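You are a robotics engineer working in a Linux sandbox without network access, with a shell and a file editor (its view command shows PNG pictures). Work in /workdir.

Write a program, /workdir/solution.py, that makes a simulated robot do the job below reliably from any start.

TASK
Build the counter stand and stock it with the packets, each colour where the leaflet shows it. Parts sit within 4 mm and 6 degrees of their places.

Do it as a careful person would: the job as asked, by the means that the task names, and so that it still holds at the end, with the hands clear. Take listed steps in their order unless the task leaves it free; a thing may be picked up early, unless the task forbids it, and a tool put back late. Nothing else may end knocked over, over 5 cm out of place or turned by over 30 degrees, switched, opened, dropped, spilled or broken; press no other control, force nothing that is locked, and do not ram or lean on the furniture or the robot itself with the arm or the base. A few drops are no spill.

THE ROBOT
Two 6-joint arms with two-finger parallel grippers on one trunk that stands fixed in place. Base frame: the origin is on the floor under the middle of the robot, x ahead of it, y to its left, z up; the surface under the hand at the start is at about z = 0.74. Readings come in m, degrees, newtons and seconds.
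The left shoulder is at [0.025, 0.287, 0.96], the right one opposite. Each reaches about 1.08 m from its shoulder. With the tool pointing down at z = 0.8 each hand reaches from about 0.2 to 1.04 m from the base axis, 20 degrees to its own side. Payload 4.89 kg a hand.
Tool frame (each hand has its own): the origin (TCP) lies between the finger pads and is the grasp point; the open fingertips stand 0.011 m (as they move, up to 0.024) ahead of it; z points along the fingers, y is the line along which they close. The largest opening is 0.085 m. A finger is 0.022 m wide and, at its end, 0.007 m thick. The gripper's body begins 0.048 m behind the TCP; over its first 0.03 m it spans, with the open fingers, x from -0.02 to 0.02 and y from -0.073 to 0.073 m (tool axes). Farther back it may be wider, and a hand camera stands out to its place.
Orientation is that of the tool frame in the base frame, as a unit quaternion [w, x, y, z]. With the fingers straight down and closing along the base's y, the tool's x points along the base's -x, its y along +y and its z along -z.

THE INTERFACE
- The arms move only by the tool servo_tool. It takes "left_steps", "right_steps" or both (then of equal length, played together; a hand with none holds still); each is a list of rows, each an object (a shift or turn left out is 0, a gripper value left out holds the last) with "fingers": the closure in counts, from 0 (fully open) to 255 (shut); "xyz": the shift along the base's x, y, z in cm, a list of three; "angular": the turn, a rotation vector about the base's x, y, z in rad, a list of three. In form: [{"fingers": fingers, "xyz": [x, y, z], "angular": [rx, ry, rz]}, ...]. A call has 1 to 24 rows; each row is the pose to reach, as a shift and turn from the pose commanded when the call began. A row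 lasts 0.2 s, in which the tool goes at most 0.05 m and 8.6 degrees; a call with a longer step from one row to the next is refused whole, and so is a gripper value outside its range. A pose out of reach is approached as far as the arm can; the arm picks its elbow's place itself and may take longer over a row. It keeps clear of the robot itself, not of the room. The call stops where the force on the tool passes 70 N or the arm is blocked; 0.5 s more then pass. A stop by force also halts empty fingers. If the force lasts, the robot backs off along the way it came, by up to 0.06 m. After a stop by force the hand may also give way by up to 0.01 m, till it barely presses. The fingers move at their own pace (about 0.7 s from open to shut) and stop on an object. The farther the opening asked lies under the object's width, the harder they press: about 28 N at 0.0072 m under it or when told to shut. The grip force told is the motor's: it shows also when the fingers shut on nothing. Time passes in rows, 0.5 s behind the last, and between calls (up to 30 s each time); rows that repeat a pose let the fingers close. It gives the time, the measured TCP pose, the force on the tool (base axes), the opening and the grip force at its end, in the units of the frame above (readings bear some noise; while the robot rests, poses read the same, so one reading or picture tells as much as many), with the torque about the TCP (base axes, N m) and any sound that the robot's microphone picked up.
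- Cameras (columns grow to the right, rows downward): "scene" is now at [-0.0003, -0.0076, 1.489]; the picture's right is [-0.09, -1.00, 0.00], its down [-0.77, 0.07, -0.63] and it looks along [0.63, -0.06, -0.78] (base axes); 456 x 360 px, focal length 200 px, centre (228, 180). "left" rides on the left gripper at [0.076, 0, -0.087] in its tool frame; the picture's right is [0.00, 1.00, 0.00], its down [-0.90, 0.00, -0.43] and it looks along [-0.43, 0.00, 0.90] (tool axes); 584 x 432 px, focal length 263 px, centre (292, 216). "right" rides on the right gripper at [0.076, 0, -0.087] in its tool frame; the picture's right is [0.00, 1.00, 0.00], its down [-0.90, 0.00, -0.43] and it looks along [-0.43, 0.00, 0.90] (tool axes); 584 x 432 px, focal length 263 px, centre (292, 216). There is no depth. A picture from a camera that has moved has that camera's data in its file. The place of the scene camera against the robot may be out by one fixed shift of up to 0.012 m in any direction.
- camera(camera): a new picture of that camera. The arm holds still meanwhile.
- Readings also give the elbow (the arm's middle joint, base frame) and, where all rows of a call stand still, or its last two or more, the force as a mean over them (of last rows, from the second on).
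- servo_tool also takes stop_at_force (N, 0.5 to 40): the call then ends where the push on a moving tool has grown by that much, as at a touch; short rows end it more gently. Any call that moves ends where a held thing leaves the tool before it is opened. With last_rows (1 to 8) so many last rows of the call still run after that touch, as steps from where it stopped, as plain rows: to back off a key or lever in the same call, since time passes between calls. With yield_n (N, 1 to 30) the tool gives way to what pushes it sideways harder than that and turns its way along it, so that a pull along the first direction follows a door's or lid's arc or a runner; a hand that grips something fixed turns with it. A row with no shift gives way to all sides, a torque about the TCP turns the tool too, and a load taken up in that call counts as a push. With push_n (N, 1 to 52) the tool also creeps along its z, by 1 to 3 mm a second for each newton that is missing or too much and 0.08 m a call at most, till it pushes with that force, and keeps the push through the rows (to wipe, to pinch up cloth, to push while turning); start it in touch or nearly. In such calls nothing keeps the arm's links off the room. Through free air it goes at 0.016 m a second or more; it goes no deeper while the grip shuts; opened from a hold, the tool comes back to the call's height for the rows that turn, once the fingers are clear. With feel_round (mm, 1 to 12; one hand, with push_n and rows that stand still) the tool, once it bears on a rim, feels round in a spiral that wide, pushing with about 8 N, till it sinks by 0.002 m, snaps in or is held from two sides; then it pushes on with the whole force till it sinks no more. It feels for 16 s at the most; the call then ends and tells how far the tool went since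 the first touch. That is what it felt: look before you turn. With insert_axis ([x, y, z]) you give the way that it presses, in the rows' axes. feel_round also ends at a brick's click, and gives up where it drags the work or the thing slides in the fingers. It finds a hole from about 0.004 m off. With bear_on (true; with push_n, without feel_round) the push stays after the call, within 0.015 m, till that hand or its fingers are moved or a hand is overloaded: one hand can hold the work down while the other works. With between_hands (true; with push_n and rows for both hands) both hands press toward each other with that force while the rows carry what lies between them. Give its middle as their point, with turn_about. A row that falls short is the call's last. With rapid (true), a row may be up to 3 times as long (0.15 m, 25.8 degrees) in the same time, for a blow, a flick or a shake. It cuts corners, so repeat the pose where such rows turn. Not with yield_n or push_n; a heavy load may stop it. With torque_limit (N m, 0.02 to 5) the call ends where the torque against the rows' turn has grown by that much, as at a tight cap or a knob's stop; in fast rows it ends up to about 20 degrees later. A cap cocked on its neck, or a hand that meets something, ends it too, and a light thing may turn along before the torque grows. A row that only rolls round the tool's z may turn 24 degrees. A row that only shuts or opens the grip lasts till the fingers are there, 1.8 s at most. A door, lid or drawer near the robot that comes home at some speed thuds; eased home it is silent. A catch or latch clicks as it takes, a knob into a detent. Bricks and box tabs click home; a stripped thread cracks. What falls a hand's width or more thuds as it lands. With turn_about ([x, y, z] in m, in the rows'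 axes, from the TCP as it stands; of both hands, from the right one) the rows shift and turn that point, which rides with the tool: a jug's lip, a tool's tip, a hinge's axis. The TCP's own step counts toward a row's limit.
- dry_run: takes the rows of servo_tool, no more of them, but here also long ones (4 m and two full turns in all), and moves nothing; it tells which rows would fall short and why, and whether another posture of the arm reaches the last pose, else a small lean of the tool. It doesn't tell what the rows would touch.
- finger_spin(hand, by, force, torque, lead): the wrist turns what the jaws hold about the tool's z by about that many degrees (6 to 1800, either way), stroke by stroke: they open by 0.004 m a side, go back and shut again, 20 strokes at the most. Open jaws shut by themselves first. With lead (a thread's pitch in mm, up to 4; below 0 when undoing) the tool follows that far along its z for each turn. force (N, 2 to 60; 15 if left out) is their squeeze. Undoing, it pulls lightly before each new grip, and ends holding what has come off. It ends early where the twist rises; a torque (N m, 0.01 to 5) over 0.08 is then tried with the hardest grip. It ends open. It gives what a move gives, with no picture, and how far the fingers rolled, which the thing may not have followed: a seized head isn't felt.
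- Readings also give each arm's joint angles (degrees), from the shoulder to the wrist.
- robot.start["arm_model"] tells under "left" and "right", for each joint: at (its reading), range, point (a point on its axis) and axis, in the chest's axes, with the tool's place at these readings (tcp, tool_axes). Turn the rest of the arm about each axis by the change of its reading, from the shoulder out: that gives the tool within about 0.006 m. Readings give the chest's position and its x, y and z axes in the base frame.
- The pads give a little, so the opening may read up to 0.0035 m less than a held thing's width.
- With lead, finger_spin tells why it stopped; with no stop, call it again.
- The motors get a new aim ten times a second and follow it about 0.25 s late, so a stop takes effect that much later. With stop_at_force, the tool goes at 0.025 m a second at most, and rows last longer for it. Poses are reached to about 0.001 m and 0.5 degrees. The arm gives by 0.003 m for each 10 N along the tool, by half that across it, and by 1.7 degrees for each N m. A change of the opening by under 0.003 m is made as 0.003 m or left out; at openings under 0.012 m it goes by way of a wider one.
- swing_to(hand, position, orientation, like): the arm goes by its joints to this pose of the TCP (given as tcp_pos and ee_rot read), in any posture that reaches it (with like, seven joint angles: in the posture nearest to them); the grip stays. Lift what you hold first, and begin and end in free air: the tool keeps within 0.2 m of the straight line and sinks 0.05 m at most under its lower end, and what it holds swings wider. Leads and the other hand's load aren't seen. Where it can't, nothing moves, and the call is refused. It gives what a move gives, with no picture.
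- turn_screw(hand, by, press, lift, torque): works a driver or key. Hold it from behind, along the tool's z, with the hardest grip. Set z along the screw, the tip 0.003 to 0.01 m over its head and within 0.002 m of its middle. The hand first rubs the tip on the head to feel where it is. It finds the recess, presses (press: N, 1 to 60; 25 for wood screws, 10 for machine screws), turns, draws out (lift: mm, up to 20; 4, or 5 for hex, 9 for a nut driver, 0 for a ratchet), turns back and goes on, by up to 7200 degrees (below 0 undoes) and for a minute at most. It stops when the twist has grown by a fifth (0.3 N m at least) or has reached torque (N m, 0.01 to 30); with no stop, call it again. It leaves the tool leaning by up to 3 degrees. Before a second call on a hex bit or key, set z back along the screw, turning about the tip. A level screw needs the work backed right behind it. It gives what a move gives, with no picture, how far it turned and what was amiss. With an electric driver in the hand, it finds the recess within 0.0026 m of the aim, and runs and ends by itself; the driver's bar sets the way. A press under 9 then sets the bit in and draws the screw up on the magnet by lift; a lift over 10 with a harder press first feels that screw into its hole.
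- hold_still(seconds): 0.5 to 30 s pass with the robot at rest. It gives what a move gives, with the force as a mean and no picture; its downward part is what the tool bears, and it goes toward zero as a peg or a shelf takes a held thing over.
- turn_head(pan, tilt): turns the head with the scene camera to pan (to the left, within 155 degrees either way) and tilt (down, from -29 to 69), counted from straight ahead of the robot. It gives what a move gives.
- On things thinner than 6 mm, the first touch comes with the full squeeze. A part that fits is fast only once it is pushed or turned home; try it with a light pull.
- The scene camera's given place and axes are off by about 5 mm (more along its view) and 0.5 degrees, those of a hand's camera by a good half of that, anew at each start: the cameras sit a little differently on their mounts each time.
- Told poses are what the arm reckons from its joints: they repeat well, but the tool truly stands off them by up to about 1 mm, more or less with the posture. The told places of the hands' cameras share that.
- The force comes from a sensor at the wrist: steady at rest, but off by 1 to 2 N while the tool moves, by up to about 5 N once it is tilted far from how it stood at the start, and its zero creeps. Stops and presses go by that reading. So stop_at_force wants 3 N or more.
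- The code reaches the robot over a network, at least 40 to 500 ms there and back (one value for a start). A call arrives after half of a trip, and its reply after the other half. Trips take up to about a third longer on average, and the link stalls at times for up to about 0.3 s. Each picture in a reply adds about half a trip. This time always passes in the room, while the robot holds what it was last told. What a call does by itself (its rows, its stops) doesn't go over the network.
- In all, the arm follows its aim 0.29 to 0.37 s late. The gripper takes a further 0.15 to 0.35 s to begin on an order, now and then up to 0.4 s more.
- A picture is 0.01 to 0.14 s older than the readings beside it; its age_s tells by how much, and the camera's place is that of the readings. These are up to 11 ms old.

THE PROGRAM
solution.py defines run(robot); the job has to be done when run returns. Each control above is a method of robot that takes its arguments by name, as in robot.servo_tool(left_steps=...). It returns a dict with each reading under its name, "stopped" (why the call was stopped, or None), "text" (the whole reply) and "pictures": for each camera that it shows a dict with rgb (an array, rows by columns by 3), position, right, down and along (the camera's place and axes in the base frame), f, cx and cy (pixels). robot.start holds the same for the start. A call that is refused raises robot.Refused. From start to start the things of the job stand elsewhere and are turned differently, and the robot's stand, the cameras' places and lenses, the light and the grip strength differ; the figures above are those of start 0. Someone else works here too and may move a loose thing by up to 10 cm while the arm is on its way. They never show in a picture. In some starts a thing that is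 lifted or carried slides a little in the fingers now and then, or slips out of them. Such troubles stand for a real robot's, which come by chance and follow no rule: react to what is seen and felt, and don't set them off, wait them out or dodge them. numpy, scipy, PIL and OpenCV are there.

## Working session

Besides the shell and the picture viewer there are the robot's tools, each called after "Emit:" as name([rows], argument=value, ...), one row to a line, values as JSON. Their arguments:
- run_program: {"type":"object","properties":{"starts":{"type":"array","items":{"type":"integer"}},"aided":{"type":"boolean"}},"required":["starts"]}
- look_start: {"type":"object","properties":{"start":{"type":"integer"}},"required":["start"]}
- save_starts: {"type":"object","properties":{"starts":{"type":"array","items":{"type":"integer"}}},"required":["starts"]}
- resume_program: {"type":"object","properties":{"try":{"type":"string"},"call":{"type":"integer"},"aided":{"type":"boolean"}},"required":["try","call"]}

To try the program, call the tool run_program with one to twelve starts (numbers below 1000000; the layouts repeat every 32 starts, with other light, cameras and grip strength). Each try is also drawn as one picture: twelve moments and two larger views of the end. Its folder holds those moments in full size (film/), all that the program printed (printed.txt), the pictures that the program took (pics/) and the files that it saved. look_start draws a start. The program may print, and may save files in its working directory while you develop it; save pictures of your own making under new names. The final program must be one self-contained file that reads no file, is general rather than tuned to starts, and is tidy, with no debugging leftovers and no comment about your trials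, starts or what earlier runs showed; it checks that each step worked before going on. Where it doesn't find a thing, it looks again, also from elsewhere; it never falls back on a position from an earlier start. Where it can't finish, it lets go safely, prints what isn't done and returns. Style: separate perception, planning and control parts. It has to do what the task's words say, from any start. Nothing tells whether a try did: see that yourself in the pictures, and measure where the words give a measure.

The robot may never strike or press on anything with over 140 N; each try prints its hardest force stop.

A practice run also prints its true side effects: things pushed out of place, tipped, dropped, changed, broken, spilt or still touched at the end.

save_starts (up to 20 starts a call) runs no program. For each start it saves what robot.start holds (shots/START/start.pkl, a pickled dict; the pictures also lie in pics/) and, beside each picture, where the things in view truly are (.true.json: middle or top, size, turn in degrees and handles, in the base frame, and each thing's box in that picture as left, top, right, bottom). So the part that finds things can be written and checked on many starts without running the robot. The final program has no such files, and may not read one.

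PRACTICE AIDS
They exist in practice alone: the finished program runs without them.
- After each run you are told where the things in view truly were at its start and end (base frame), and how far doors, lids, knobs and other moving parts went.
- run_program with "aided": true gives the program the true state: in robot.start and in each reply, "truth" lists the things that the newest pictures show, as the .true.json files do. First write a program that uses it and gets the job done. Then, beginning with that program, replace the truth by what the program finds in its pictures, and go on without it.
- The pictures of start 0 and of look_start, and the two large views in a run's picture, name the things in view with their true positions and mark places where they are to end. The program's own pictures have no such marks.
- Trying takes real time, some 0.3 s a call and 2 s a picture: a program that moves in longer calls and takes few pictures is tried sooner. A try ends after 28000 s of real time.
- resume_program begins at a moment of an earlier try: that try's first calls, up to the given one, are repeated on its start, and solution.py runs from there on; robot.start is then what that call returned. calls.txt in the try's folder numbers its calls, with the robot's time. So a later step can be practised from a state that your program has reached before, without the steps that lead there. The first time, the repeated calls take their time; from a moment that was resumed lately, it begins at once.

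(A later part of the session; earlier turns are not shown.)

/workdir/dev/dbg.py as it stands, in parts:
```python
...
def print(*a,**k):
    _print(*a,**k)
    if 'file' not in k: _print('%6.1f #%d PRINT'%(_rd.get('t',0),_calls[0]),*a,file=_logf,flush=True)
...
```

```bash
cd /workdir/dev; cat p9_b_handle.py dbg.py devlib.py
```

```text
# =====================================================================================
# The job, second part: building the stand.
# =====================================================================================

ATTEMPTS = 7
TWO_HANDED = sigmas(1.2, 1.2, 1.2, 0.2, 0.2, 0.2)
FEELING = [(0, 0)] + [(r * MM * np.cos(a), r * MM * np.sin(a))
                      for r, first in ((1.0, 0), (1.9, 0.5)) for a in (np.arange(4) + first) * np.pi / 2]


class Builder:
    """Takes a part, lines it up by sight, seats it and checks it; after a setback it tries again."""

    def __init__(self, crew, survey):
        self.crew, self.scene, self.survey = crew, crew.scene, survey
        self.hand, self.grasp, self.seat = crew.hands[0], None, None
        self.barred = []

    def fill(self, place):
        self.barred = []
        for attempt in range(ATTEMPTS):
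            try:
                if attempt:
                    self.crew.withdraw(self.hand)
                if self.hand.load is None:
                    self.fetch(place)
                self.line_up(place)
                self.set_in(place)
                self.leave(place)
                return
            except Setback as setback:
                print(f"{place.name}: {setback}")
        raise Setback(f"the {place.name} could not be put in its place")

    def seats(self, place):
        return place.seats()

    def ways(self, body, seats, lift):
        grasps = [grasp for grasp in GRASPS[body.shape] if not any(
            body is other and gap(grasp.tool, tool)[1] < 10 for other, tool in self.barred)]
        return moves([hand.arm for hand in self.crew.hands], body, grasps, seats, lift, Space(self.scene.bodies(body)))

    def fetch(self, place):
        """Takes a loose thing that suits the place, in a grip that can bring it there."""
        bodies = sorted((body for body in self.scene.loose if body.shape is place.shape), key=lambda b: not b.lost)
        if bodies[0].lost:
            self.survey.seek(bodies[0])
        for body in bodies:
            move = None if body.lost else self.plan(body, place)
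            if move is not None:
                break
        else:
            body = bodies[0]
            self.relay(body, place)
            move = self.plan(body, place)
        if move is None:
            raise Setback(f"no grip brings the {body.shape.name} to its place")
        self.take(body, move)
        self.seat = inverse(self.scene.base.pose) @ move.seat

    def plan(self, body, place):
        seats = [self.scene.base.pose @ seat for seat in self.seats(place)]
        return next(self.ways(body, seats, place.depth + 0.02), None)

    def relay(self, body, place):
        """Sets the body down where another grip can take it on to its place."""
        start = body.pose
        for rest in self.scene.resting_places(body):
            move = next(self.ways(body, [moved(rest, z=0.001)], 0.03), None)
            if move is not None:
                body.pose = rest
                onward = self.plan(body, place)
                body.pose = start
                if onward is not None:
                    self.take(body, move)
                    self.set_down([rest])
                    return

    def take(self, body, move):
        hand, grasp = self.hand, self.grasp = self.crew.hand_of(move.arm), move.grasp
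        tool = body.pose @ grasp.tool
        self.crew.travel(hand, moved(tool, z=headroom(body, tool, grasp.opening)), grasp.opening)
        self.confirm(body, self.crew.look(hand))
        tool = body.pose @ grasp.tool
        rise = hand.aim[2, 3] - tool[2, 3]
        hand.go(moved(tool, z=rise))
        if hand.feel_down(tool, [*np.linspace(rise, 0, int(rise / 0.005) + 2)[1:], 0], 5):
            self.barred.append((body, grasp.tool))
            raise Setback(f"the fingers met something at the {body.shape.name}")
        self.squeeze(body)
        hand.take_up(body)
        body.pose = inverse(grasp.tool)
        hand.go(moved(tool, z=0.04), pace=0.012)

    def confirm(self, body, view):
        """Makes sure, from right above it, that the body is still there."""
        fit({body: sigmas(2, 2, 0.5, 0.3, 0.3, 1 if body.shape.period else 0)}, [view], self.scene.bodies())
        if body.matched < 0.55:
            body.lost = True
            raise Setback(f"the {body.shape.name} is not where it was")

    def squeeze(self, body):
        self.hand.set_opening(0)
        if abs(self.hand.opening - self.grasp.width) > 0.003:
            self.miss(body)

    def miss(self, body):
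        self.hand.set_opening(self.grasp.opening)
        body.lost = True
        raise Setback(f"the fingers missed the {body.shape.name}")

    def goal(self, place):
        """The tool's pose when what it holds is in its seat."""
        return self.scene.base.pose @ self.scene.target(place, self.seat) @ inverse(self.hand.load.pose)

    def line_up(self, place):
        """Brings the held thing right over its seat, with the other hand watching."""
        hand, other = self.hand, self.crew.other(self.hand)
        body, hover = hand.load, place.depth + 0.009
        self.measure([hand], {})
        self.crew.travel(hand, moved(self.goal(place), z=hover + 0.011))
        hand.go(moved(self.goal(place), z=hover), pace=0.01)
        watching = self.crew.face(other, *self.watch(apply(hand.pose @ body.pose, body.shape.skin)))
        for _ in range(4):
            self.measure([hand, other] if watching else [hand], self.scene.stand())
            over = moved(self.goal(place), z=hover)
            distance, angle = gap(hand.pose @ body.pose, over @ body.pose)
            hand.go(over, pace=0.005)
            if distance < 0.002 and angle < 1:
                return

    def watch(self, skin):
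        """What the other hand is to see, and from where: along the line on which the fingers close."""
        closing = np.degrees(np.arctan2(self.hand.pose[1, 1], self.hand.pose[0, 1]))
        return skin[skin[:, 2] < np.median(skin[:, 2])][::3], 0.27, closing, 55, 180

    def measure(self, hands, stand):
        """Fits the held thing, and the stand, to what these hands see."""
        views = [self.crew.look(hand) for hand in hands]
        fit({self.hand.load: play_in_grip(self.hand.load)} | stand, views, self.scene.bodies(),
            reaches=(9, 7, 5, 3, 2, 2), sway=TWO_HANDED, anchor=views[0])

    def set_in(self, place):
        """Lowers the part into its seat, feeling about for it if it lands on the rim, and presses it home."""
        hand, goal = self.hand, self.goal(place)

        def left():
            return hand.pose[2, 3] - goal[2, 3]

        for dx, dy in FEELING:
            spot = moved(goal, dx, dy)
            if dx or dy:
                hand.play([moved(hand.aim, z=0.003), moved(spot, z=left() + 0.003)])
            heights = [*np.arange(left(), place.depth + 0.003, -0.0025), *(place.depth + np.arange(2, -4, -1) * MM),
                       *np.arange(place.depth - 0.005, -0.003, -0.002)]
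            hand.feel_down(spot, heights, 4)
            if left() < place.depth - 0.003:
                break
        else:
            raise Setback("it missed its seat")
        hand.feel_down(spot, np.arange(left(), -0.01, -0.0015), 18)
        if left() > place.depth / 2:
            raise Setback("it did not go home")
        hand.play([hand.pose] * 2)

    def let_go(self):
        hand = self.hand
        body = hand.give_up()
        hand.set_opening(self.grasp.opening)
        return body

    def rise_from(self, body):
        self.hand.go(moved(self.hand.aim, z=max(headroom(body, self.hand.aim, self.grasp.opening), 0.02)), pace=0.02)

    def leave(self, place):
        """Lets go, and makes sure that the thing sits in its place."""
        body = self.let_go()
        self.scene.mount(place, body, self.scene.target(place, self.seat))
        body.pose = moved(body.pose, z=place.pose[2, 3] - body.pose[2, 3])
        self.rise_from(body)
        views = [self.crew.look(hand) for hand in (self.hand, self.crew.other(self.hand))]
        fit(self.scene.stand() | {body: play_in_seat(body)}, views, self.scene.bodies(),
            sway=TWO_HANDED, anchor=views[0])
        if not self.scene.sits(place):
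            self.survey.check_stand()
        if not self.scene.sits(place):
            body.lost = self.scene.unmount(place).matched < 0.6
            raise Setback("it does not sit right")

    def set_down(self, rests):
        """Lays the held thing down in the first of these poses that the hand can get to."""
        hand = self.hand
        self.measure([hand], {})
        for rest in rests:
            goal = rest @ inverse(hand.load.pose)
            clear = self.crew.space(hand).clearance(hand.arm.spheres(goal, self.grasp.opening)) > 0
            if clear and hand.arm.reaches(goal) and self.crew.try_travel(hand, moved(goal, z=0.025)):
                hand.feel_down(goal, [*np.arange(0.021, 0.006, -0.004), *np.arange(0.005, -0.006, -0.001)], 3)
                body = self.let_go()
                body.pose = rest
                self.rise_from(body)
                return
        raise Setback(f"there is no room to lay the {hand.load.shape.name} down")


# =====================================================================================
# The job, third part: stocking the stand.
# =====================================================================================

class Stocker(Builder):
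    """Takes a packet lightly by two edges of its film, and lets it into its pocket from the walls' height."""

    def __init__(self, crew, survey):
        super().__init__(crew, survey)
        self.close_up, self.gauged = None, []

    def seats(self, place):
        return [moved(seat, z=place.depth - 0.0015) for seat in place.seats()]

    def plan(self, body, place):
        self.examine(body)
        return super().plan(body, place)

    def examine(self, body):
        """Finds the packet's middle and its turn from straight above."""
        middle = apply(body.pose, [FILM_HEIGHT * UP])
        self.close_up = self.crew.inspect(self.crew.nearest(middle[0])[0], middle, 0.18, [(0, 0)])
        floor = self.scene.floor_at(middle[0])
        found = self.close_up and find_packets(body.shape, self.close_up, floor, around(middle[0], 0.02))
        if not found:
            body.lost = True
            raise Setback(f"the {body.shape.name} is not where it was")
        yaw, body.pose = yaw_of(body.pose), found[0].pose
        fit({body: sigmas(2, 2, 0.5)}, self.close_up, reaches=(5, 4, 3, 2))
        body.pose = body.pose @ turn("z", yaw + wrap(film_yaw(body, self.close_up) - yaw, 90))

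    def confirm(self, body, view):
        start = body.pose
        fit({body: sigmas(3, 3, 0.5)}, [view])
        if body.matched < 0.45 or gap(start, body.pose)[0] > 0.007:
            body.lost = True
            raise Setback(f"the {body.shape.name} is not where it was")
        views, yaw = self.close_up + [view], yaw_of(body.pose)
        fit({body: sigmas(3, 3, 2)}, views)
        body.pose = body.pose @ turn("z", wrap(film_yaw(body, views) - yaw, 90))

    def squeeze(self, body):
        self.hand.set_opening(0.052)
        if not 0.055 < self.hand.opening < 0.062:
            self.miss(body)

    def goal(self, place):
        held = inverse(self.grasp.tool)
        slide = (inverse(held) @ self.hand.load.pose)[:3, 3] * (1, 1, 0)
        return self.scene.base.pose @ self.seat @ inverse(held @ shift(*slide))

    def watch(self, skin):
        return skin[::8], 0.3, 55 * self.hand.side, 45

    def set_in(self, place):
        hand, goal = self.hand, self.goal(place)
        hand.feel_down(goal, [*np.arange(hand.pose[2, 3] - goal[2, 3], 0, -0.0025)[1:], 0, 0], 3.5)
        if hand.pose[2, 3] - goal[2, 3] > 0.005:
            raise Setback("it met something above its pocket")


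# =====================================================================================
# The job as a whole.
# =====================================================================================

def run(robot):
    scene = Scene()
    crew = Crew(robot, scene)
    survey = Survey(crew)
    builder, stocker = Builder(crew, survey), Stocker(crew, survey)
    places = list(ASSEMBLY)
    try:
        survey.carry_out()
        for place in ASSEMBLY:
            builder.fill(place)
        stock = survey.read_leaflet()
        places += stock
        for place in stock:
            stocker.fill(place)
        survey.check_stand()
    except Setback as setback:
        print(f"Stopped: {setback}.")
    for hand in crew.hands:
        crew.park(hand)
    print("Not done:", [place.name for place in places if place not in scene.mounted or not scene.sits(place)])


# ---- development hooks
import pickle as _pk, time as _time, traceback as _tb
np.set_printoptions(precision=2,suppress=True,linewidth=200)
_n=[0]; _calls=[0]; _logf=open('log.txt','w'); _rd={}
def log(*a): print('%6.1f #%d'%(_rd.get('t',0),_calls[0]),*a,file=_logf,flush=True)
def mmdeg(T):
    v=untwist(T); return np.r_[v[:3]*1000,np.degrees(v[3:])]
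def xyzy(T): return '(%.1f %.1f %.1f yaw %.1f lean %.1f)'%(*(T[:3,3]*1000),yaw_of(T if T[2,2]>-0.01 else T@DOWN),lean_of(T if T[2,2]>-0.01 else T@DOWN))
class _Robot:
    def __init__(s,r):
        s.r=r; s.start=dict(r.start); s.last=None
        if 'arm_model' not in s.start: s.start['arm_model']=_AM
    def __getattr__(s,k):
        f=getattr(s.r,k)
        def g(**kw):
            _calls[0]+=1; s.last=f(**kw)
            if 't' in s.last: _rd['t']=s.last['t']
            return s.last
        return g
_ci=Crew.__init__
def _ci2(self,robot,scene): _ci(self,_Robot(robot),scene)
Crew.__init__=_ci2
def _bodies(scene):
    L=scene.bodies()
    names={id(b):k.name for k,b in scene.mounted.items()}
    return [dict(shape=[k for k,v in globals().items() if v is b.shape and k.isupper()] or [b.shape.blocks],pose=b.pose,parent=b.parent is not None,holder=b.holder,place=names.get(id(b)),colour=b.shape.name) for b in L]
_look=Crew.look
def _look2(self,hand):
    v=_look(self,hand); r=self.robot.last; o=self.other(hand)
    p=dict(r['pictures'][hand.name])
    _pk.dump(dict(p=p,name=hand.name,tools=self.tools,opening=hand.opening,other=o.arm.spheres(o.pose,o.opening),error=hand.camera.error,truth=r.get('truth'),t=_rd.get('t'),bodies=_bodies(self.scene),corner=self.scene.corner),open('v%03d_%s.pkl'%(_n[0],hand.name),'wb'))
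    v.number=_n[0]; v.truth=r.get('truth'); log('   view',_n[0],hand.name); _n[0]+=1
    return v
Crew.look=_look2
_play=Hand.play
def _play2(h,poses,fingers=None,**o):
    try: return _play(h,poses,fingers,**o)
    finally:
        extra=[l for l in h.readings['text'].split('\n') if not l.startswith(('t:','left_','right_','chest','head','left joints','right joints','truth'))]
        d=(h.pose[:3,3]-poses[-1][:3,3])*1000
        log(' ',h.name[0].upper(),len(poses),'f',fingers,o or '',xyzy(h.pose),'d',d,'F',h.force,*(['M',h.readings[h.name+'_ft_torque']] if o else []),'w %.1f'%(h.opening*1000),'g',h.readings[h.name+'_finger_force'],*extra)
Hand.play=_play2
_fit=fit; _quiet=[0]
def fit(fr,views,*a,**k):
    before={b:b.pose for b in fr}; t=_time.process_time(); _fit(fr,views,*a,**k)
    if _quiet[0]: return
    log('   fit',[getattr(v,'number','?') for v in views],'%.1fs'%(_time.process_time()-t),*[(c.name,mmdeg(c.error)) for c in k.get('cameras',())])
    for b in [b for b in fr if len(fr)<4 or b.holder or b.parent is None or b.matched<.6 and b.seen>20 or max(abs(mmdeg(inverse(before[b])@b.pose)))>.7 or b is list(fr)[-1]]: log('      ',b.shape.name,b.holder or '',xyzy(b.pose),'by',mmdeg(inverse(before[b])@b.pose),'seen',b.seen,'m %.2f'%b.matched)
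_fp=find_parts
def find_parts(shape,views,*a,**k):
    _quiet[0]+=1; t=_time.process_time()
    try: F=_fp(shape,views,*a,**k)
    finally: _quiet[0]-=1
    log('   find',shape.name,[getattr(v,'number','?') for v in views],'%.1fs'%(_time.process_time()-t),[(xyzy(b.pose),round(b.matched,2),round(float(b.merit),2)) for b in F]); return F
def _trace(cls,*names):
    for n in names:
        def w(f,n):
            def g(*a,**k):
                log(n.upper(),*[getattr(x,'name',None) or getattr(getattr(x,'shape',None),'name','') for x in a[1:]])
                try: return f(*a,**k)
                except Exception as e: log('  !!',n,repr(e)); raise
            return g
        setattr(cls,n,w(getattr(cls,n),n))
for _c in ('Survey','Builder','Stocker'):
    if _c in globals(): _trace(globals()[_c],*[n for n,f in vars(globals()[_c]).items() if callable(f) and not isinstance(f,staticmethod) and n[0]!='_' and n not in ('seats','ways','goal','watch','covers','furnish','look_out')])
_trace(Crew,'park','withdraw')
_print=print
def print(*a,**k):
    _print(*a,**k)
    if 'file' not in k: _print('%6.1f #%d PRINT'%(_rd.get('t',0),_calls[0]),*a,file=_logf,flush=True)
_fpk=find_packets
def find_packets(shape,views,*a,**k):
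    F=_fpk(shape,views,*a,**k); log('   find',shape.name,[getattr(v,'number','?') for v in views],[xyzy(b.pose) for b in F[:5]]); return F
_fy=film_yaw
def film_yaw(b,vs):
    y=_fy(b,vs); log('   film yaw',y); return y
_AM={'left': {'at': [14.87, 7.41, 0.0, 99.16, 106.62, 89.96, 14.88], 'range': [[-170.0, 170.0], [-95.0, 112.0], [0.0, 0.0], [2.0, 164.0], [-66.0, 273.0], [-170.0, 170.0], [-175.0, 175.0]], 'point': [[0.06, 0.42, 0.0], [0.0246, 0.2866, 0.0], [0.0246, 0.2866, 0.0], [0.1112, 0.3992, 0.4215], [0.4743, 0.3027, 0.3097], [0.4417, 0.18, 0.3097], [0.5385, 0.1542, 0.2098]], 'axis': [[0.0, 0.0, -1.0], [0.2566, 0.9665, 0.0], [0.0, 0.0, 0.0], [0.2566, 0.9665, 0.0], [-0.2566, -0.9665, 0.0], [0.9665, -0.2566, 0.001], [-0.0008, 0.0009, 1.0]], 'slides': [False, False, False, False, False, False, False], 'tcp': [0.5386, 0.1541, 0.0677], 'tool_axes': [[-1.0, -0.0001, -0.0008], [-0.0001, 1.0, -0.0009], [0.0008, -0.0009, -1.0]]}, 'right': {'at': [-13.54, 0.81, 0.0, 98.01, 98.82, 89.99, -13.55], 'range': [[-170.0, 170.0], [-95.0, 112.0], [0.0, 0.0], [2.0, 164.0], [-66.0, 273.0], [-170.0, 170.0], [-175.0, 175.0]], 'point': [[0.06, -0.42, 0.0], [0.0923, -0.2858, 0.0], [0.0923, -0.2858, 0.0], [0.0675, -0.4146, 0.425], [0.4441, -0.5053, 0.3648], [0.4738, -0.3818, 0.3648], [0.571, -0.4052, 0.2648]], 'axis': [[0.0, 0.0, 1.0], [0.2341, 0.9722, 0.0], [0.0, 0.0, 0.0], [0.2341, 0.9722, 0.0], [-0.2341, -0.9722, 0.0], [-0.9722, 0.2341, 0.0], [0.0, 0.0002, -1.0]], 'slides': [False, False, False, False, False, False, False], 'tcp': [0.571, -0.4051, 0.1228], 'tool_axes': [[-1.0, -0.0002, 0.0], [-0.0002, 1.0, 0.0002], [0.0, 0.0002, -1.0]]}}
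import pickle,glob,sys,os,json,time
_src=''.join(open(f).read() for f in sorted(glob.glob('/workdir/dev/p[0-9]_*.py')))
open('/tmp/allsrc.py','w').write(_src)
exec(compile(_src,'/tmp/allsrc.py','exec'))
np.set_printoptions(precision=2,suppress=True,linewidth=170)
M0=shift(0.0763,0,-0.0866); M0[:3,:3]=Rotation.from_matrix([[0,-0.90264,-0.4304],[1,0,0],[0,-0.4304,0.90264]]).as_matrix()
def mmdeg(T):
    v=untwist(T); return np.r_[v[:3]*1000,np.degrees(v[3:])]
def oldview(f,cam):
    d=pickle.load(open(f,'rb')); v=View(cam,d); return View(cam,d,v.told@inverse(MOUNT),0.0852)
def draw(view,bodies,sc=2.0,rot=True,crop=None,mask=True):
    im=np.clip(view.image,0,255).astype(np.uint8)[:,:,::-1].copy()
    if mask:
        c,_=cv2.findContours(view.free,cv2.RETR_LIST,cv2.CHAIN_APPROX_NONE); cv2.drawContours(im,c,-1,(255,120,0),1)
    im=cv2.resize(im,None,fx=sc,fy=sc,interpolation=cv2.INTER_CUBIC)
    for b in bodies:
        if b.shape.tint is None: continue
        m=match_edges(b,view,bodies,2)
        if m is None: continue
        e,_=edge_errors(m,b,view); px=view.project(apply(b.pose_with(view.tools),m.points))
        for p,ee,w in zip(px,e,m.weights):
            cv2.circle(im,tuple(np.round(((p+0.5)*sc-0.5)*16).astype(int)),12,(0,255,0) if abs(ee)<1.2 and w>.15 else (255,0,255),-1,cv2.LINE_AA,4)
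    if crop is not None:
        c=((view.project(np.array(crop[0]))+.5)*sc).astype(int); h=int(crop[1]*sc)
        im=cv2.copyMakeBorder(im,h,h,h,h,0)[max(c[1],0):max(c[1],0)+2*h,max(c[0],0):max(c[0],0)+2*h]
    return np.ascontiguousarray(im[::-1,::-1]) if rot else im
def sheet(ims,out='/workdir/dev/a.png',c=None):
    n=len(ims); c=c or (1 if n==1 else (2 if n<=4 else 3 if n<=9 else 4))
    h=max(i.shape[0] for i in ims); w=max(i.shape[1] for i in ims)
    M=np.zeros((h*((n+c-1)//c),w*c,3),np.uint8)
    for i,im in enumerate(ims): M[i//c*h:i//c*h+im.shape[0],i%c*w:i%c*w+im.shape[1]]=im
    cv2.imwrite(out,M)
def ortho(view,T,x0,x1,y0,y1,sc=4,grid=10):
    """picture rectified on the plane z=0 of T, mm; right=+x, up=+y"""
    xs=np.arange(x0,x1,1/sc); ys=np.arange(y1,y0,-1/sc); X,Y=np.meshgrid(xs,ys)
    P=np.stack([X,Y,0*X],-1)*MM
    im=np.clip(view.sample(view.project(apply(T,P))),0,255).astype(np.uint8)[:,:,::-1].copy()
    for x in range(int(np.ceil(x0/grid))*grid,int(x1),grid):
        u=int((x-x0)*sc); cv2.line(im,(u,0),(u,8),(0,255,255),1)
        if x%(2*grid)==0: cv2.putText(im,str(x),(u-10,20),0,0.35,(0,255,255))
        for y in range(int(np.ceil(y0/grid))*grid,int(y1),grid): cv2.circle(im,(u,int((y1-y)*sc)),1,(255,255,0),-1)
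    for y in range(int(np.ceil(y0/grid))*grid,int(y1),grid):
        if y%(2*grid)==0: cv2.putText(im,str(y),(2,int((y1-y)*sc)+4),0,0.35,(0,255,255))
    return im
def edge_report(body,views,others=(),sways=None,reach=3,minn=8):
    """3D offset of each straight model edge"""
    acc={}
    for v in views:
        m=match_edges(body,v,list(others)+[body],reach)
        if m is None: continue
        e,J=edge_errors(m,body,v); jb=J[body]
        cr=body.shape.creases
        for p,ee,j,w in zip(m.points,e,jb,m.weights):
            if w<.3: continue
            d=np.abs(cr[:,0]-p).sum(1) if len(cr) else np.array([1]); k=d.argmin()
            if d[k]>1e-7: continue
            t=cr[k,1]; ax=np.abs(t).argmax()
            if np.abs(t[ax])<0.99999: continue
            o=[i for i in range(3) if i!=ax]
            acc.setdefault(('xyz'[o[0]],round(p[o[0]]*1000,1),'xyz'[o[1]],round(p[o[1]]*1000,1)),[]).append((j[o[0]]*MM,j[o[1]]*MM,-ee))
    for k in sorted(acc):
        A=np.array(acc[k])
        if len(A)<minn: continue
        w=np.ones(len(A))
        for it in range(6):
            N=A[:,:2].T@(A[:,:2]*w[:,None])+np.eye(2)*0.3; s=np.linalg.solve(N,A[:,:2].T@(A[:,2]*w)); w=1/(1+((A[:,:2]@s-A[:,2])/.5)**2)
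        sd=np.sqrt(np.diag(np.linalg.inv(N)))*.5
        print('%s=%6.1f -> %7.2f (%.2f)  %s=%6.1f -> %7.2f (%.2f) n=%d'%(k[0],k[1],k[1]+s[0],sd[0],k[2],k[3],k[3]+s[1],sd[1],len(A)))
def loadviews(run,idx=None,cams=None):
    d=glob.glob('/workdir/runs/%03d_*'%run)[0] if isinstance(run,int) else (run if '/' in run else '/workdir/runs/%s_start%s'%tuple(run.split(':')))
    cams=cams or {'left':Camera('left'),'right':Camera('right')}; out={}
    for f in sorted(glob.glob(d+'/v[0-9][0-9][0-9]_*.pkl')):
        i=int(os.path.basename(f)[1:4])
        if idx is not None and i not in idx: continue
        q=pickle.load(open(f,'rb')); v=View(cams[q['name']],q['p'],q.get('tools') or {q['name']:q['tool']},q['opening'],q.get('other',())); v.truth=q['truth']; v.number=i; v.raw=q['p']['rgb']; v.error=q['error']; v.q=q; out[i]=v
        cams[q['name']].error=q['error']
    return out,cams
def bodies_at(v):
    out=[]
    for d in v.q['bodies']:
        sh=d['shape'][0]; sh=globals()[sh] if isinstance(sh,str) else {p.name:p for p in PACKETS}.get(d.get('colour')) or Shape('x',solids=sh)
        b=Body(sh,d['pose'],out[0] if d['parent'] else None,d['holder']); b.place=d['place']; b.colour=d.get('colour'); out.append(b)
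    return out
def raw(v,sc=1.0,rot=True):
    im=cv2.resize(v.raw[:,:,::-1].copy(),None,fx=sc,fy=sc,interpolation=cv2.INTER_CUBIC if sc>1 else cv2.INTER_AREA)
    im=np.ascontiguousarray(im[::-1,::-1]) if rot else im
    cv2.putText(im,str(v.number),(3,14),0,.5,(0,255,255)); return im
def truth_bodies(things):
    out={k:[] for k in ('base','side','shelf','post','header','packet')}
    for t in {(t['name'],tuple(t['centre'])):t for t in things}.values():
        n=t['name']; c=t['centre']; z=t['foot_top_z'][0]
        if n=='stand base': out.setdefault('base',[]).append(Body(BASE,upright(c[0],c[1],0.74,t['yaw']+90)))
        if n=='stepped side': out.setdefault('side',[]).append(Body(SIDE,upright(c[0],c[1],z,t['yaw']+90)))
        if n=='pocket shelf': out.setdefault('shelf',[]).append(Body(SHELF,upright(c[0],c[1],z,t['yaw']+90)))
        if n=='sign post': out.setdefault('post',[]).append(Body(POST,upright(c[0],c[1],z,0)))
        if n=='header sign': out.setdefault('header',[]).append(Body(HEADER,upright(c[0],c[1],z,t['yaw']+90)))
        if n=='shop packet': out.setdefault('packet',[]).append(t)
    return out
def start_truth(s):
    return [t for c in ('scene','left','right') for t in json.load(open(f'/workdir/shots/{s%32}/pics/000_{c}.true.json'))['things']]
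```

View /workdir/dev/a.png

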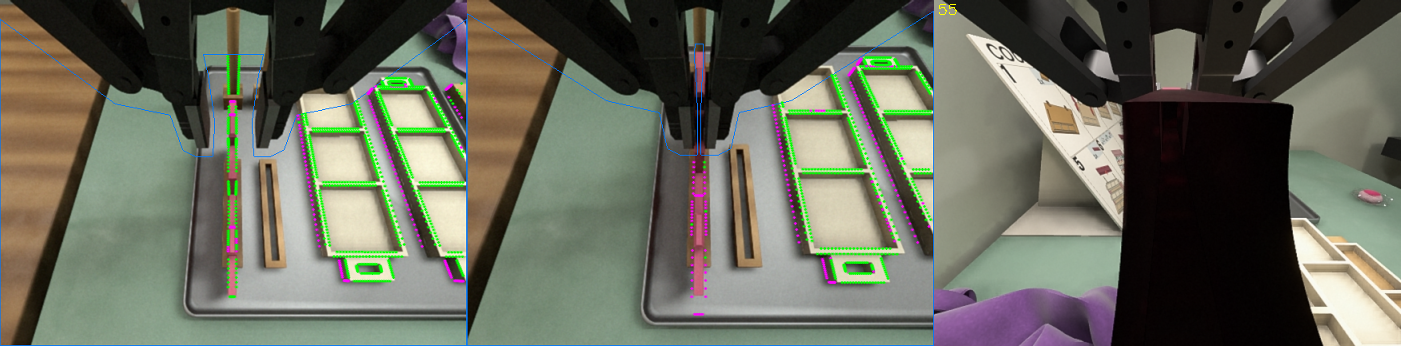

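View /workdir/start0/pics/000_scene.png

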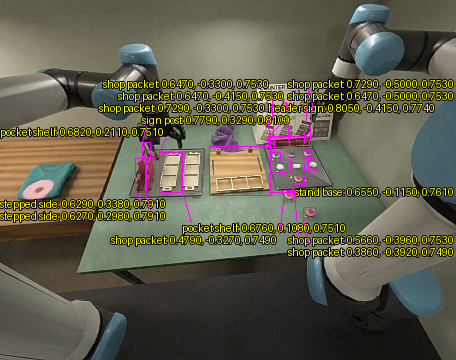

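```bash
cd /workdir/runs; ls; ls 014_start67 | head -60; cat 014_start67/printed.txt | head -30
```

```text
002_start1
004_start0
005_start0
006_start0
007_start14
008_start14
009_start14
010_start14
011_start14
012_start35
012_start40
012_start41
012_start49
012_start54
012_start60
013_start14
013_start33
014_start64
014_start65
014_start66
014_start67
014_start68
014_start69
014_start70
014_start71
014_start72
014_start73
calls.txt
film
film.png
log.txt
pics
printed.txt
solution.py
v000_left.pkl
v001_right.pkl
v002_right.pkl
v003_right.pkl
v004_left.pkl
v005_left.pkl
v006_left.pkl
v007_left.pkl
v008_right.pkl
v009_right.pkl
v010_right.pkl
v011_left.pkl
v012_left.pkl
v013_left.pkl
v014_right.pkl
v015_left.pkl
v016_right.pkl
v017_left.pkl
v018_left.pkl
v019_left.pkl
v020_left.pkl
v021_left.pkl
v022_left.pkl
v023_right.pkl
v024_right.pkl
v025_right.pkl
v026_left.pkl
v027_left.pkl
v028_left.pkl
v029_left.pkl
v030_right.pkl
v031_right.pkl
v032_left.pkl
v033_left.pkl
v034_left.pkl
v035_left.pkl
v036_right.pkl
v037_right.pkl
v038_right.pkl
v039_left.pkl
v040_left.pkl
v041_left.pkl
v042_left.pkl
v043_right.pkl
v044_right.pkl
v045_left.pkl
v046_left.pkl
v047_left.pkl
v048_left.pkl
v049_right.pkl
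v050_right.pkl
v051_right.pkl
v052_left.pkl
left side: the side slipped out of the left hand
left side: the side was not found
left side: the side was not found
left side: the side was not found
left side: the side was not found
left side: the side was not found
left side: the side was not found
Stopped: the left side could not be put in its place.
Not done: ['left side', 'lower shelf', 'upper shelf', 'right post', 'left post', 'header']
```

```bash
cd /workdir/runs; grep -n -B22 -A6 "slipped out" 014_start67/log.txt | cut -c1-210 | head -60; echo; grep -n -B14 -A3 "slipped out" 014_start71/log.txt | cut -c1-210 | head -30; echo;  grep -n -B14 -A3 "slipped out" 014_start73/log.txt | cut -c1-210 | head -30
```

```text
104-  97.1 #45        base  (755.5 -15.3 741.9 yaw -0.0 lean 0.1) by [-0.    0.36  0.32  0.06  0.08  0.04] seen 974 m 0.85
105-  97.1 #45        side  (23.8 -116.9 1.8 yaw 0.2 lean 0.5) by [ 0.76  0.07  0.21  0.45 -0.3   0.24] seen 333 m 0.90
106-  97.1 #45 FILL left side
107-  97.1 #45 FETCH left side
108-  97.1 #45 PLAN side left side
109-  97.1 #45 TAKE side 
110- 102.3 #46   L 17 f 171  (737.9 428.9 881.8 yaw -1.8 lean 0.1) d [ 0.2  -0.03  0.4 ] F [-0.2  0.  -0.1] w 28.1 g 0.1
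111- 102.3 #47    view 17 left
112- 102.3 #47 CONFIRM side 
113- 102.3 #47    fit [17] 0.0s
114- 102.3 #47        side  (723.1 429.2 744.1 yaw -1.9 lean 0.1) by [ 0.44 -0.22  0.37 -0.04 -0.07 -0.12] seen 162 m 0.89
115- 103.9 #48   L 2 f None  (737.9 428.7 881.7 yaw -1.8 lean 0.1) d [-0.15 -0.02  0.3 ] F [-0.9 -0.1 -0.2] w 28.1 g 0.1
116- 108.0 #49   L 16 f None {'stop_at_force': 5} (738.0 428.6 810.9 yaw -1.8 lean 0.1) d [-0.05 -0.12 -0.04] F [-0.7  0.9 -0.1] M [-0.13, -0.1, 0.0] w 28.1 g 0.0
117- 108.0 #49 SQUEEZE side
118- 109.7 #50   L 1 f 255  (738.1 428.6 811.0 yaw -1.8 lean 0.1) d [ 0.05 -0.12  0.06] F [-0.6  0.5  0.3] w 6.1 g 21.0
119- 111.8 #51   L 6 f None  (737.9 428.3 850.7 yaw -1.8 lean 0.1) d [-0.15 -0.42 -0.24] F [-0.2 -0.1 -1.2] w 6.1 g 21.6
120- 111.8 #51 LINE_UP left side
121- 111.8 #51 MEASURE  
122- 111.8 #52    view 18 left
123- 111.8 #52    fit [18] 0.0s
124- 111.8 #52        side left (28.9 0.0 83.7 yaw -0.5 lean 7.3) by [-13.89   0.02 -16.9   -0.15  -7.29   0.46] seen 72 m 0.43
125- 114.6 #53   L 11 f None  (786.0 233.7 852.8 yaw -1.0 lean 4.4) d [-31.92 132.69  -1.2 ] F [ 0.   0.8 -0.3] w 0.0 g 18.1 stopped in row 6 (left hand): the held thing left the tool; the commanded pose is now
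126: 114.6 #53   !! line_up Setback('the side slipped out of the left hand')
127: 114.6 #53 PRINT left side: the side slipped out of the left hand
128- 114.6 #53 WITHDRAW left
129- 116.2 #54   L 4 f None  (786.1 233.8 872.7 yaw -1.0 lean 4.4) d [ 0.1  0.1 -0.1] F [ 0.   0.6 -0.8] w 0.0 g 17.8
130- 116.2 #54 FETCH left side
131- 116.2 #54 SEEK side
132- 116.2 #54 PARK right
133- 120.5 #55   R 17 f None  (439.8 -384.5 1039.4 yaw -0.2 lean 0.4) d [-0.2  0.5 -0.6] F [-0.2 -0.4 -1.1] w 85.3 g 0.1

69-  58.6 #26        side  (621.0 353.2 743.3 yaw -1.0 lean 0.1) by [ 0.03  0.46 -0.39  0.09  0.12 -0.13] seen 156 m 0.92
70-  60.1 #27   L 2 f None  (635.2 352.2 882.8 yaw -0.8 lean 11.9) d [ 0.04 -0.68  0.2 ] F [-0.2 -0.6  0.2] w 28.1 g 0.0
71-  64.2 #28   L 16 f None {'stop_at_force': 5} (635.3 352.8 809.9 yaw -0.8 lean 11.9) d [ 0.14 -0.08 -0.13] F [ 0.1 -0.5  0.4] M [0.07, 0.02, 0.05] w 28.1 g 0.1
72-  64.2 #28 SQUEEZE side
73-  65.6 #29   L 1 f 255  (635.3 352.8 809.9 yaw -0.8 lean 11.9) d [ 0.14 -0.08 -0.13] F [ 0.3 -0.4  0.5] w 5.9 g 21.0
74-  67.6 #30   L 6 f None  (635.2 352.9 850.2 yaw -0.8 lean 11.9) d [0.04 0.02 0.17] F [ 0.2 -0.5 -0.1] w 5.9 g 21.6
75-  67.6 #30 LINE_UP right side
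76-  67.6 #30 MEASURE  
77-  67.6 #31    view 12 left
78-  67.6 #31    fit [12] 0.0s
79-  67.6 #31        side left (27.9 -0.3 64.9 yaw -0.0 lean 11.3) by [ 0.21 -0.25 -2.57  0.11 -0.7   0.04] seen 80 m 0.91
80-  67.6 #31 PARK right
81-  72.3 #32   R 18 f None  (439.6 -444.8 1040.2 yaw 0.2 lean 0.1) d [-0.4  0.2  0.2] F [ 0.2  0.2 -0.4] w 85.1 g 0.2
82-  76.5 #33   L 18 f None  (693.0 -182.0 841.2 yaw -0.2 lean 11.5) d [ 0.05 -0.3   0.21] F [-0.5 -0.2  0.8] w 0.0 g 16.9 stopped in row 18 (left hand): the held thing left the tool; the commanded pose is now 
83:  76.5 #33   !! line_up Setback('the side slipped out of the left hand')
84:  76.5 #33 PRINT right side: the side slipped out of the left hand
85-  76.5 #33 WITHDRAW left
86-  78.1 #34   L 4 f None  (692.9 -181.7 861.0 yaw -0.2 lean 11.5) d [-0.1  0.3 -0.2] F [ 0.  -0.7 -0.6] w 0.0 g 17.1
87-  78.1 #34 FETCH right side

372- 342.7 #164   R 2 f None  (904.9 -512.7 845.8 yaw -90.4 lean 0.4) d [-0.14  0.25  0.2 ] F [-0.4 -0.2 -0.4] w 36.1 g 0.1
373- 346.0 #165   R 12 f None {'stop_at_force': 5} (904.5 -512.6 790.6 yaw -90.4 lean 0.4) d [-0.54  0.35 -0.3 ] F [-0.1  0.1 -0.1] M [0.0, -0.03, -0.01] w 36.1 g 0.0
374- 346.0 #165 SQUEEZE header
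375- 347.6 #166   R 1 f 255  (904.6 -512.5 790.8 yaw -90.4 lean 0.4) d [-0.44  0.45 -0.1 ] F [0.6 0.1 0. ] w 14.0 g 35.2
376- 349.7 #167   R 6 f None  (904.5 -512.8 831.2 yaw -90.4 lean 0.4) d [-0.54  0.15  0.3 ] F [-0.3 -0.1 -1.5] w 14.0 g 34.1
377- 349.7 #167 LINE_UP header
378- 349.7 #167 MEASURE  
379- 349.7 #168    view 51 right
380- 349.7 #168    fit [51] 0.0s
381- 349.7 #168        header right (0.0 0.1 49.6 yaw -90.1 lean 0.3) by [ 0.11  0.   -1.98  0.24  0.11  0.07] seen 29 m 1.00
382- 349.7 #168 PARK left
383- 353.7 #169   L 13 f None  (640.8 247.6 987.8 yaw -14.9 lean 19.3) d [-0.92 -0.34 -0.71] F [-0.6  0.3 -1.3] w 32.0 g 0.0
384- 356.9 #170   L 12 f None  (439.5 559.4 1039.5 yaw -0.1 lean 0.4) d [-0.5 -0.6 -0.5] F [ 0.  -0.4  0.2] w 32.0 g 0.1
385- 359.1 #171   R 15 f None  (901.7 -457.4 955.7 yaw -91.0 lean 0.5) d [  13.83 -233.92    2.27] F [ 0.   0.  -0.4] w 0.0 g 26.8 heard: thud stopped in row 7 (right hand): the held thing left the tool; the co
386: 359.1 #171   !! line_up Setback('the header slipped out of the right hand')
387: 359.1 #171 PRINT header: the header slipped out of the right hand
388- 359.1 #171 WITHDRAW right
389- 360.8 #172   R 4 f None  (901.5 -457.4 976.1 yaw -91.0 lean 0.4) d [-0.2  0.   0.4] F [-0.4  0.  -0.6] w 0.0 g 26.4
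390- 360.8 #172 FETCH header
```

```bash
cd /workdir/runs; for s in 64 65 66 67 68 69 70 71 72 73; do echo == $s; grep -A1 -E "MEASURE" 014_start$s/log.txt >/dev/null; grep -E "^ *[0-9.]+ #[0-9]+ +(side|shelf|post|header|green packet|white packet|pink packet) (left|right)" 014_start$s/log.txt | awk '{ $1=""; print }' | sed -E 's/\(.*\) by//' | awk '{printf "%s\n",$0}' | python3 -c "
import sys,re
out=[]
for l in sys.stdin:
    m=re.search(r'#(\d+) (.*) (left|right) +\[(.*)\] seen (\d+) m (.*)',l)
    if not m: continue
    v=[float(x) for x in m.group(4).split()]
    if max(map(abs,v[:3]))>3.5 or max(map(abs,v[3:]))>2.5: out.append('#%s %s %s s%s m%s'%(m.group(1),m.group(2),[round(x) for x in v],m.group(5),m.group(6)))
print('; '.join(out))"; done
```

```text
== 64

== 65
#31 side [3, 0, -4, 0, -1, 0] s74 m0.92
== 66

== 67
#52 side [-14, 0, -17, 0, -7, 0] s72 m0.43
== 68

== 69
#55 side [2, 0, -4, 0, 0, 0] s62 m0.71; #60 side [0, 0, -15, 0, -5, 0] s256 m0.81
== 70

== 71

== 72
#120 post [-1, 0, 0, 0, 3, 0] s60 m0.98
== 73
```

```bash
cd /workdir/runs; grep -n -B12 -A3 "fell short" 014_start73/log.txt | cut -c1-330 | head -50; echo;  grep -n -B14 -A3 "fell short" 014_start70/log.txt | cut -c1-330 | head -30
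```

```text
410- 383.7 #183 SQUEEZE header
411- 385.3 #184   R 1 f 255  (905.2 -513.9 790.5 yaw -90.0 lean 0.4) d [0.34 0.19 0.61] F [-0.2  0.1  0.5] w 14.0 g 35.0
412- 387.4 #185   R 6 f None  (904.8 -513.8 829.9 yaw -90.0 lean 0.4) d [-0.06  0.29  0.01] F [ 0.2  0.1 -0.6] w 14.0 g 34.6
413- 387.4 #185 LINE_UP header
414- 387.4 #185 MEASURE  
415- 387.4 #186    view 56 right
416- 387.4 #186    fit [56] 0.0s
417- 387.4 #186        header right (0.0 0.2 49.2 yaw -90.0 lean 0.3) by [ 0.18  0.   -1.52  0.27  0.19 -0.04] seen 26 m 1.00
418- 391.8 #187   R 15 f None  (887.9 -223.5 952.6 yaw -94.0 lean 0.4) d [ 0.17 -0.06 -0.37] F [-0.3  0.  -0.9] w 14.0 g 34.5
419- 393.2 #188   R 3 f None  (887.8 -223.4 942.5 yaw -94.0 lean 0.4) d [0.07 0.04 0.53] F [-0.1  0.1 -1. ] w 14.0 g 35.2
420- 396.7 #189   L 12 f 0  (575.1 146.8 1037.1 yaw -0.1 lean 24.8) d [-0.66 -0.69 -0.12] F [-0.9  0.3 -0.5] w 85.1 g 0.0
421- 399.8 #190   L 12 f 0  (694.9 -217.1 1034.3 yaw 0.0 lean 47.2) d [-2.96  6.39 -0.42] F [-2.8  0.7 -1.6] w 85.1 g 0.0 left hand out of reach, approached as far as the arm can: row 11 (row 11: the arm would meet the other arm; short by 0.008 m and 0.0 degrees)
422: 399.8 #190   !! line_up Setback('the left hand fell short by 7 mm')
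423: 399.8 #190 PRINT header: the left hand fell short by 7 mm
424- 399.8 #190 WITHDRAW right
425- 401.4 #191   R 4 f None  (887.7 -223.4 962.3 yaw -94.0 lean 0.3) d [0.1 0.  0.2] F [ 0.1  0.2 -1.3] w 14.0 g 35.2
426- 401.4 #191 LINE_UP header
427- 401.4 #191 MEASURE  
428- 401.4 #192    view 57 right
429- 401.4 #192    fit [57] 0.0s
430- 401.4 #192        header right (0.0 0.1 50.4 yaw -90.3 lean 0.3) by [-0.04 -0.   -1.27 -0.03 -0.04  0.39] seen 27 m 0.93
431- 403.1 #193   R 2 f None  (887.6 -223.2 954.7 yaw -94.5 lean 0.4) d [-0.21  0.27  0.46] F [-0.3 -0.1 -1. ] w 14.0 g 34.6
432- 404.4 #194   R 3 f None  (887.6 -223.3 948.3 yaw -94.5 lean 0.4) d [-0.21  0.17  5.06] F [-0.5  0.3 -1. ] w 14.0 g 34.6 right hand out of reach, approached as far as the arm can: row 2 (row 2: the arm would meet the other arm; short by 0.005 m and 0.0 degrees)
433: 404.4 #194   !! line_up Setback('the right hand fell short by 5 mm')
434: 404.4 #194 PRINT header: the right hand fell short by 5 mm
435- 404.4 #194 WITHDRAW right
436- 406.1 #195   R 4 f None  (887.7 -223.3 968.1 yaw -94.5 lean 0.4) d [ 0.1  0.  -0.2] F [-0.4 -0.1 -1.4] w 14.0 g 34.7
437- 406.1 #195 LINE_UP header
438- 406.1 #195 MEASURE  
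439- 406.1 #196    view 58 right
440- 406.1 #196    fit [58] 0.0s
441- 406.1 #196        header right (0.0 0.1 51.3 yaw -90.3 lean 0.9) by [-0.02  0.   -0.82  0.66 -0.02 -0.02] seen 26 m 0.92
442- 407.6 #197   R 2 f None  (887.7 -223.4 966.5 yaw -94.5 lean 0.4) d [-0.18 -0.52 11.44] F [-0.1 -0.1 -0.7] w 14.0 g 34.7 right hand out of reach, approached as far as the arm can: row 1 (row 1: the arm would meet the other arm; short by 0.012 m and 1.0 degrees)
443: 407.6 #197   !! line_up Setback('the right hand fell short by 11 mm')
444: 407.6 #197 PRINT header: the right hand fell short by 11 mm
445- 407.6 #197 WITHDRAW right
446- 408.9 #198   R 4 f None  (888.3 -223.2 972.5 yaw -94.5 lean 0.4) d [  0.6   0.2 -14. ] F [-0.3  0.1 -1.2] w 14.0 g 34.3 right hand out of reach, approached as far as the arm can: row 2 (row 2: the arm would meet the other arm; short by 0.008 m and 0.0 degrees)
447: 408.9 #198   !! withdraw Setback('the right hand fell short by 14 mm')
448: 408.9 #198 PRINT header: the right hand fell short by 14 mm
449- 408.9 #198 WITHDRAW right
450- 409.9 #199   R 4 f None  (888.3 -223.2 972.5 yaw -94.5 lean 0.4) d [  0.   0. -20.] F [-0.3  0.  -1.2] w 14.0 g 34.5 right hand out of reach, approached as far as the arm can: row 1 (row 1: the arm would meet the other arm; short by 0.006 m and 0.0 degrees)
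451: 409.9 #199   !! withdraw Setback('the right hand fell short by 20 mm')
452: 409.9 #199 PRINT header: the right hand fell short by 20 mm
453- 409.9 #199 WITHDRAW right
454- 411.0 #200   R 4 f None  (888.3 -223.2 972.5 yaw -94.5 lean 0.4) d [  0.   0. -20.] F [-0.5  0.1 -1.3] w 14.0 g 35.0 right hand out of reach, approached as far as the arm can: row 1 (row 1: the arm would meet the other arm; short by 0.006 m and 0.0 degrees)
455: 411.0 #200   !! withdraw Setback('the right hand fell short by 20 mm')
456: 411.0 #200 PRINT header: the right hand fell short by 20 mm
457- 411.0 #200   !! fill Setback('the header could not be put in its place')
458- 411.0 #200 PRINT Stopped: the header could not be put in its place.
459- 411.0 #200 PARK left

260- 211.4 #118   R 2 f None  (816.4 -163.9 873.7 yaw 90.5 lean 15.2) d [-0.04 -0.08 15.3 ] F [ 0.4 -0.2 -0.1] w 74.0 g 24.6
261- 216.2 #119   R 19 f None {'stop_at_force': 4} (816.3 -163.7 855.6 yaw 90.5 lean 15.2) d [-0.14  0.12 15.09] F [ 0.  -0.5  0.8] M [0.02, 0.01, 0.0] w 74.0 g 24.8
262- 217.3 #120   R 2 f None  (818.1 -161.9 874.0 yaw 90.5 lean 15.2) d [ 0.31 -0.42 15.4 ] F [0.5 0.  0. ] w 74.0 g 25.0
263- 222.1 #121   R 19 f None {'stop_at_force': 4} (818.3 -161.7 857.0 yaw 90.5 lean 15.2) d [ 0.51 -0.22 16.49] F [0.4 0.1 0.7] M [-0.06, 0.03, 0.04] w 74.0 g 24.9
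264- 223.2 #122   R 2 f None  (815.4 -161.4 875.7 yaw 90.5 lean 15.2) d [ 0.3   0.08 15.7 ] F [0.5 0.  0. ] w 74.0 g 24.9
265- 228.1 #123   R 19 f None {'stop_at_force': 4} (815.4 -161.6 857.0 yaw 90.5 lean 15.2) d [ 0.3  -0.12 16.49] F [ 0.  -0.3  1. ] M [-0.01, 0.0, 0.0] w 74.0 g 25.1
266- 229.1 #124   R 2 f None  (815.0 -164.5 876.3 yaw 90.5 lean 15.2) d [-0.1  -0.33 16.3 ] F [ 0.4 -0.2 -0.1] w 74.0 g 25.1
267- 234.2 #125   R 20 f None {'stop_at_force': 4} (815.4 -164.3 857.1 yaw 90.5 lean 15.2) d [ 0.3  -0.13 16.59] F [ 0.2 -0.1  0.5] M [-0.02, 0.01, 0.0] w 74.0 g 24.7
268- 235.3 #126   R 2 f None  (817.8 -164.6 877.0 yaw 90.5 lean 15.2) d [ 0.01 -0.43 16.9 ] F [ 0.2 -0.1 -0.2] w 74.0 g 24.5
269- 240.4 #127   R 20 f None {'stop_at_force': 4} (817.9 -164.4 856.6 yaw 90.5 lean 15.2) d [ 0.11 -0.23 16.09] F [ 0.2 -0.4  0.6] M [0.01, 0.0, 0.0] w 74.0 g 25.2
270- 240.4 #127   !! set_in Setback('it missed its seat')
271- 240.4 #127 PRINT upper shelf: it missed its seat
272- 240.4 #127 WITHDRAW right
273- 242.1 #128   R 5 f None  (818.0 -164.0 892.6 yaw 90.5 lean 15.3) d [ 0.1  0.4 16. ] F [ 0.4  0.1 -0.1] w 74.0 g 24.5
274: 242.1 #128   !! withdraw Setback('the right hand fell short by 16 mm')
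275: 242.1 #128 PRINT upper shelf: the right hand fell short by 16 mm
276- 242.1 #128 WITHDRAW right
277- 243.6 #129   R 4 f None  (817.9 -165.0 913.1 yaw 90.5 lean 15.3) d [-0.1 -1.   0.5] F [ 0.4 -0.3  0. ] w 74.0 g 24.3
278- 243.6 #129 LINE_UP upper shelf
```

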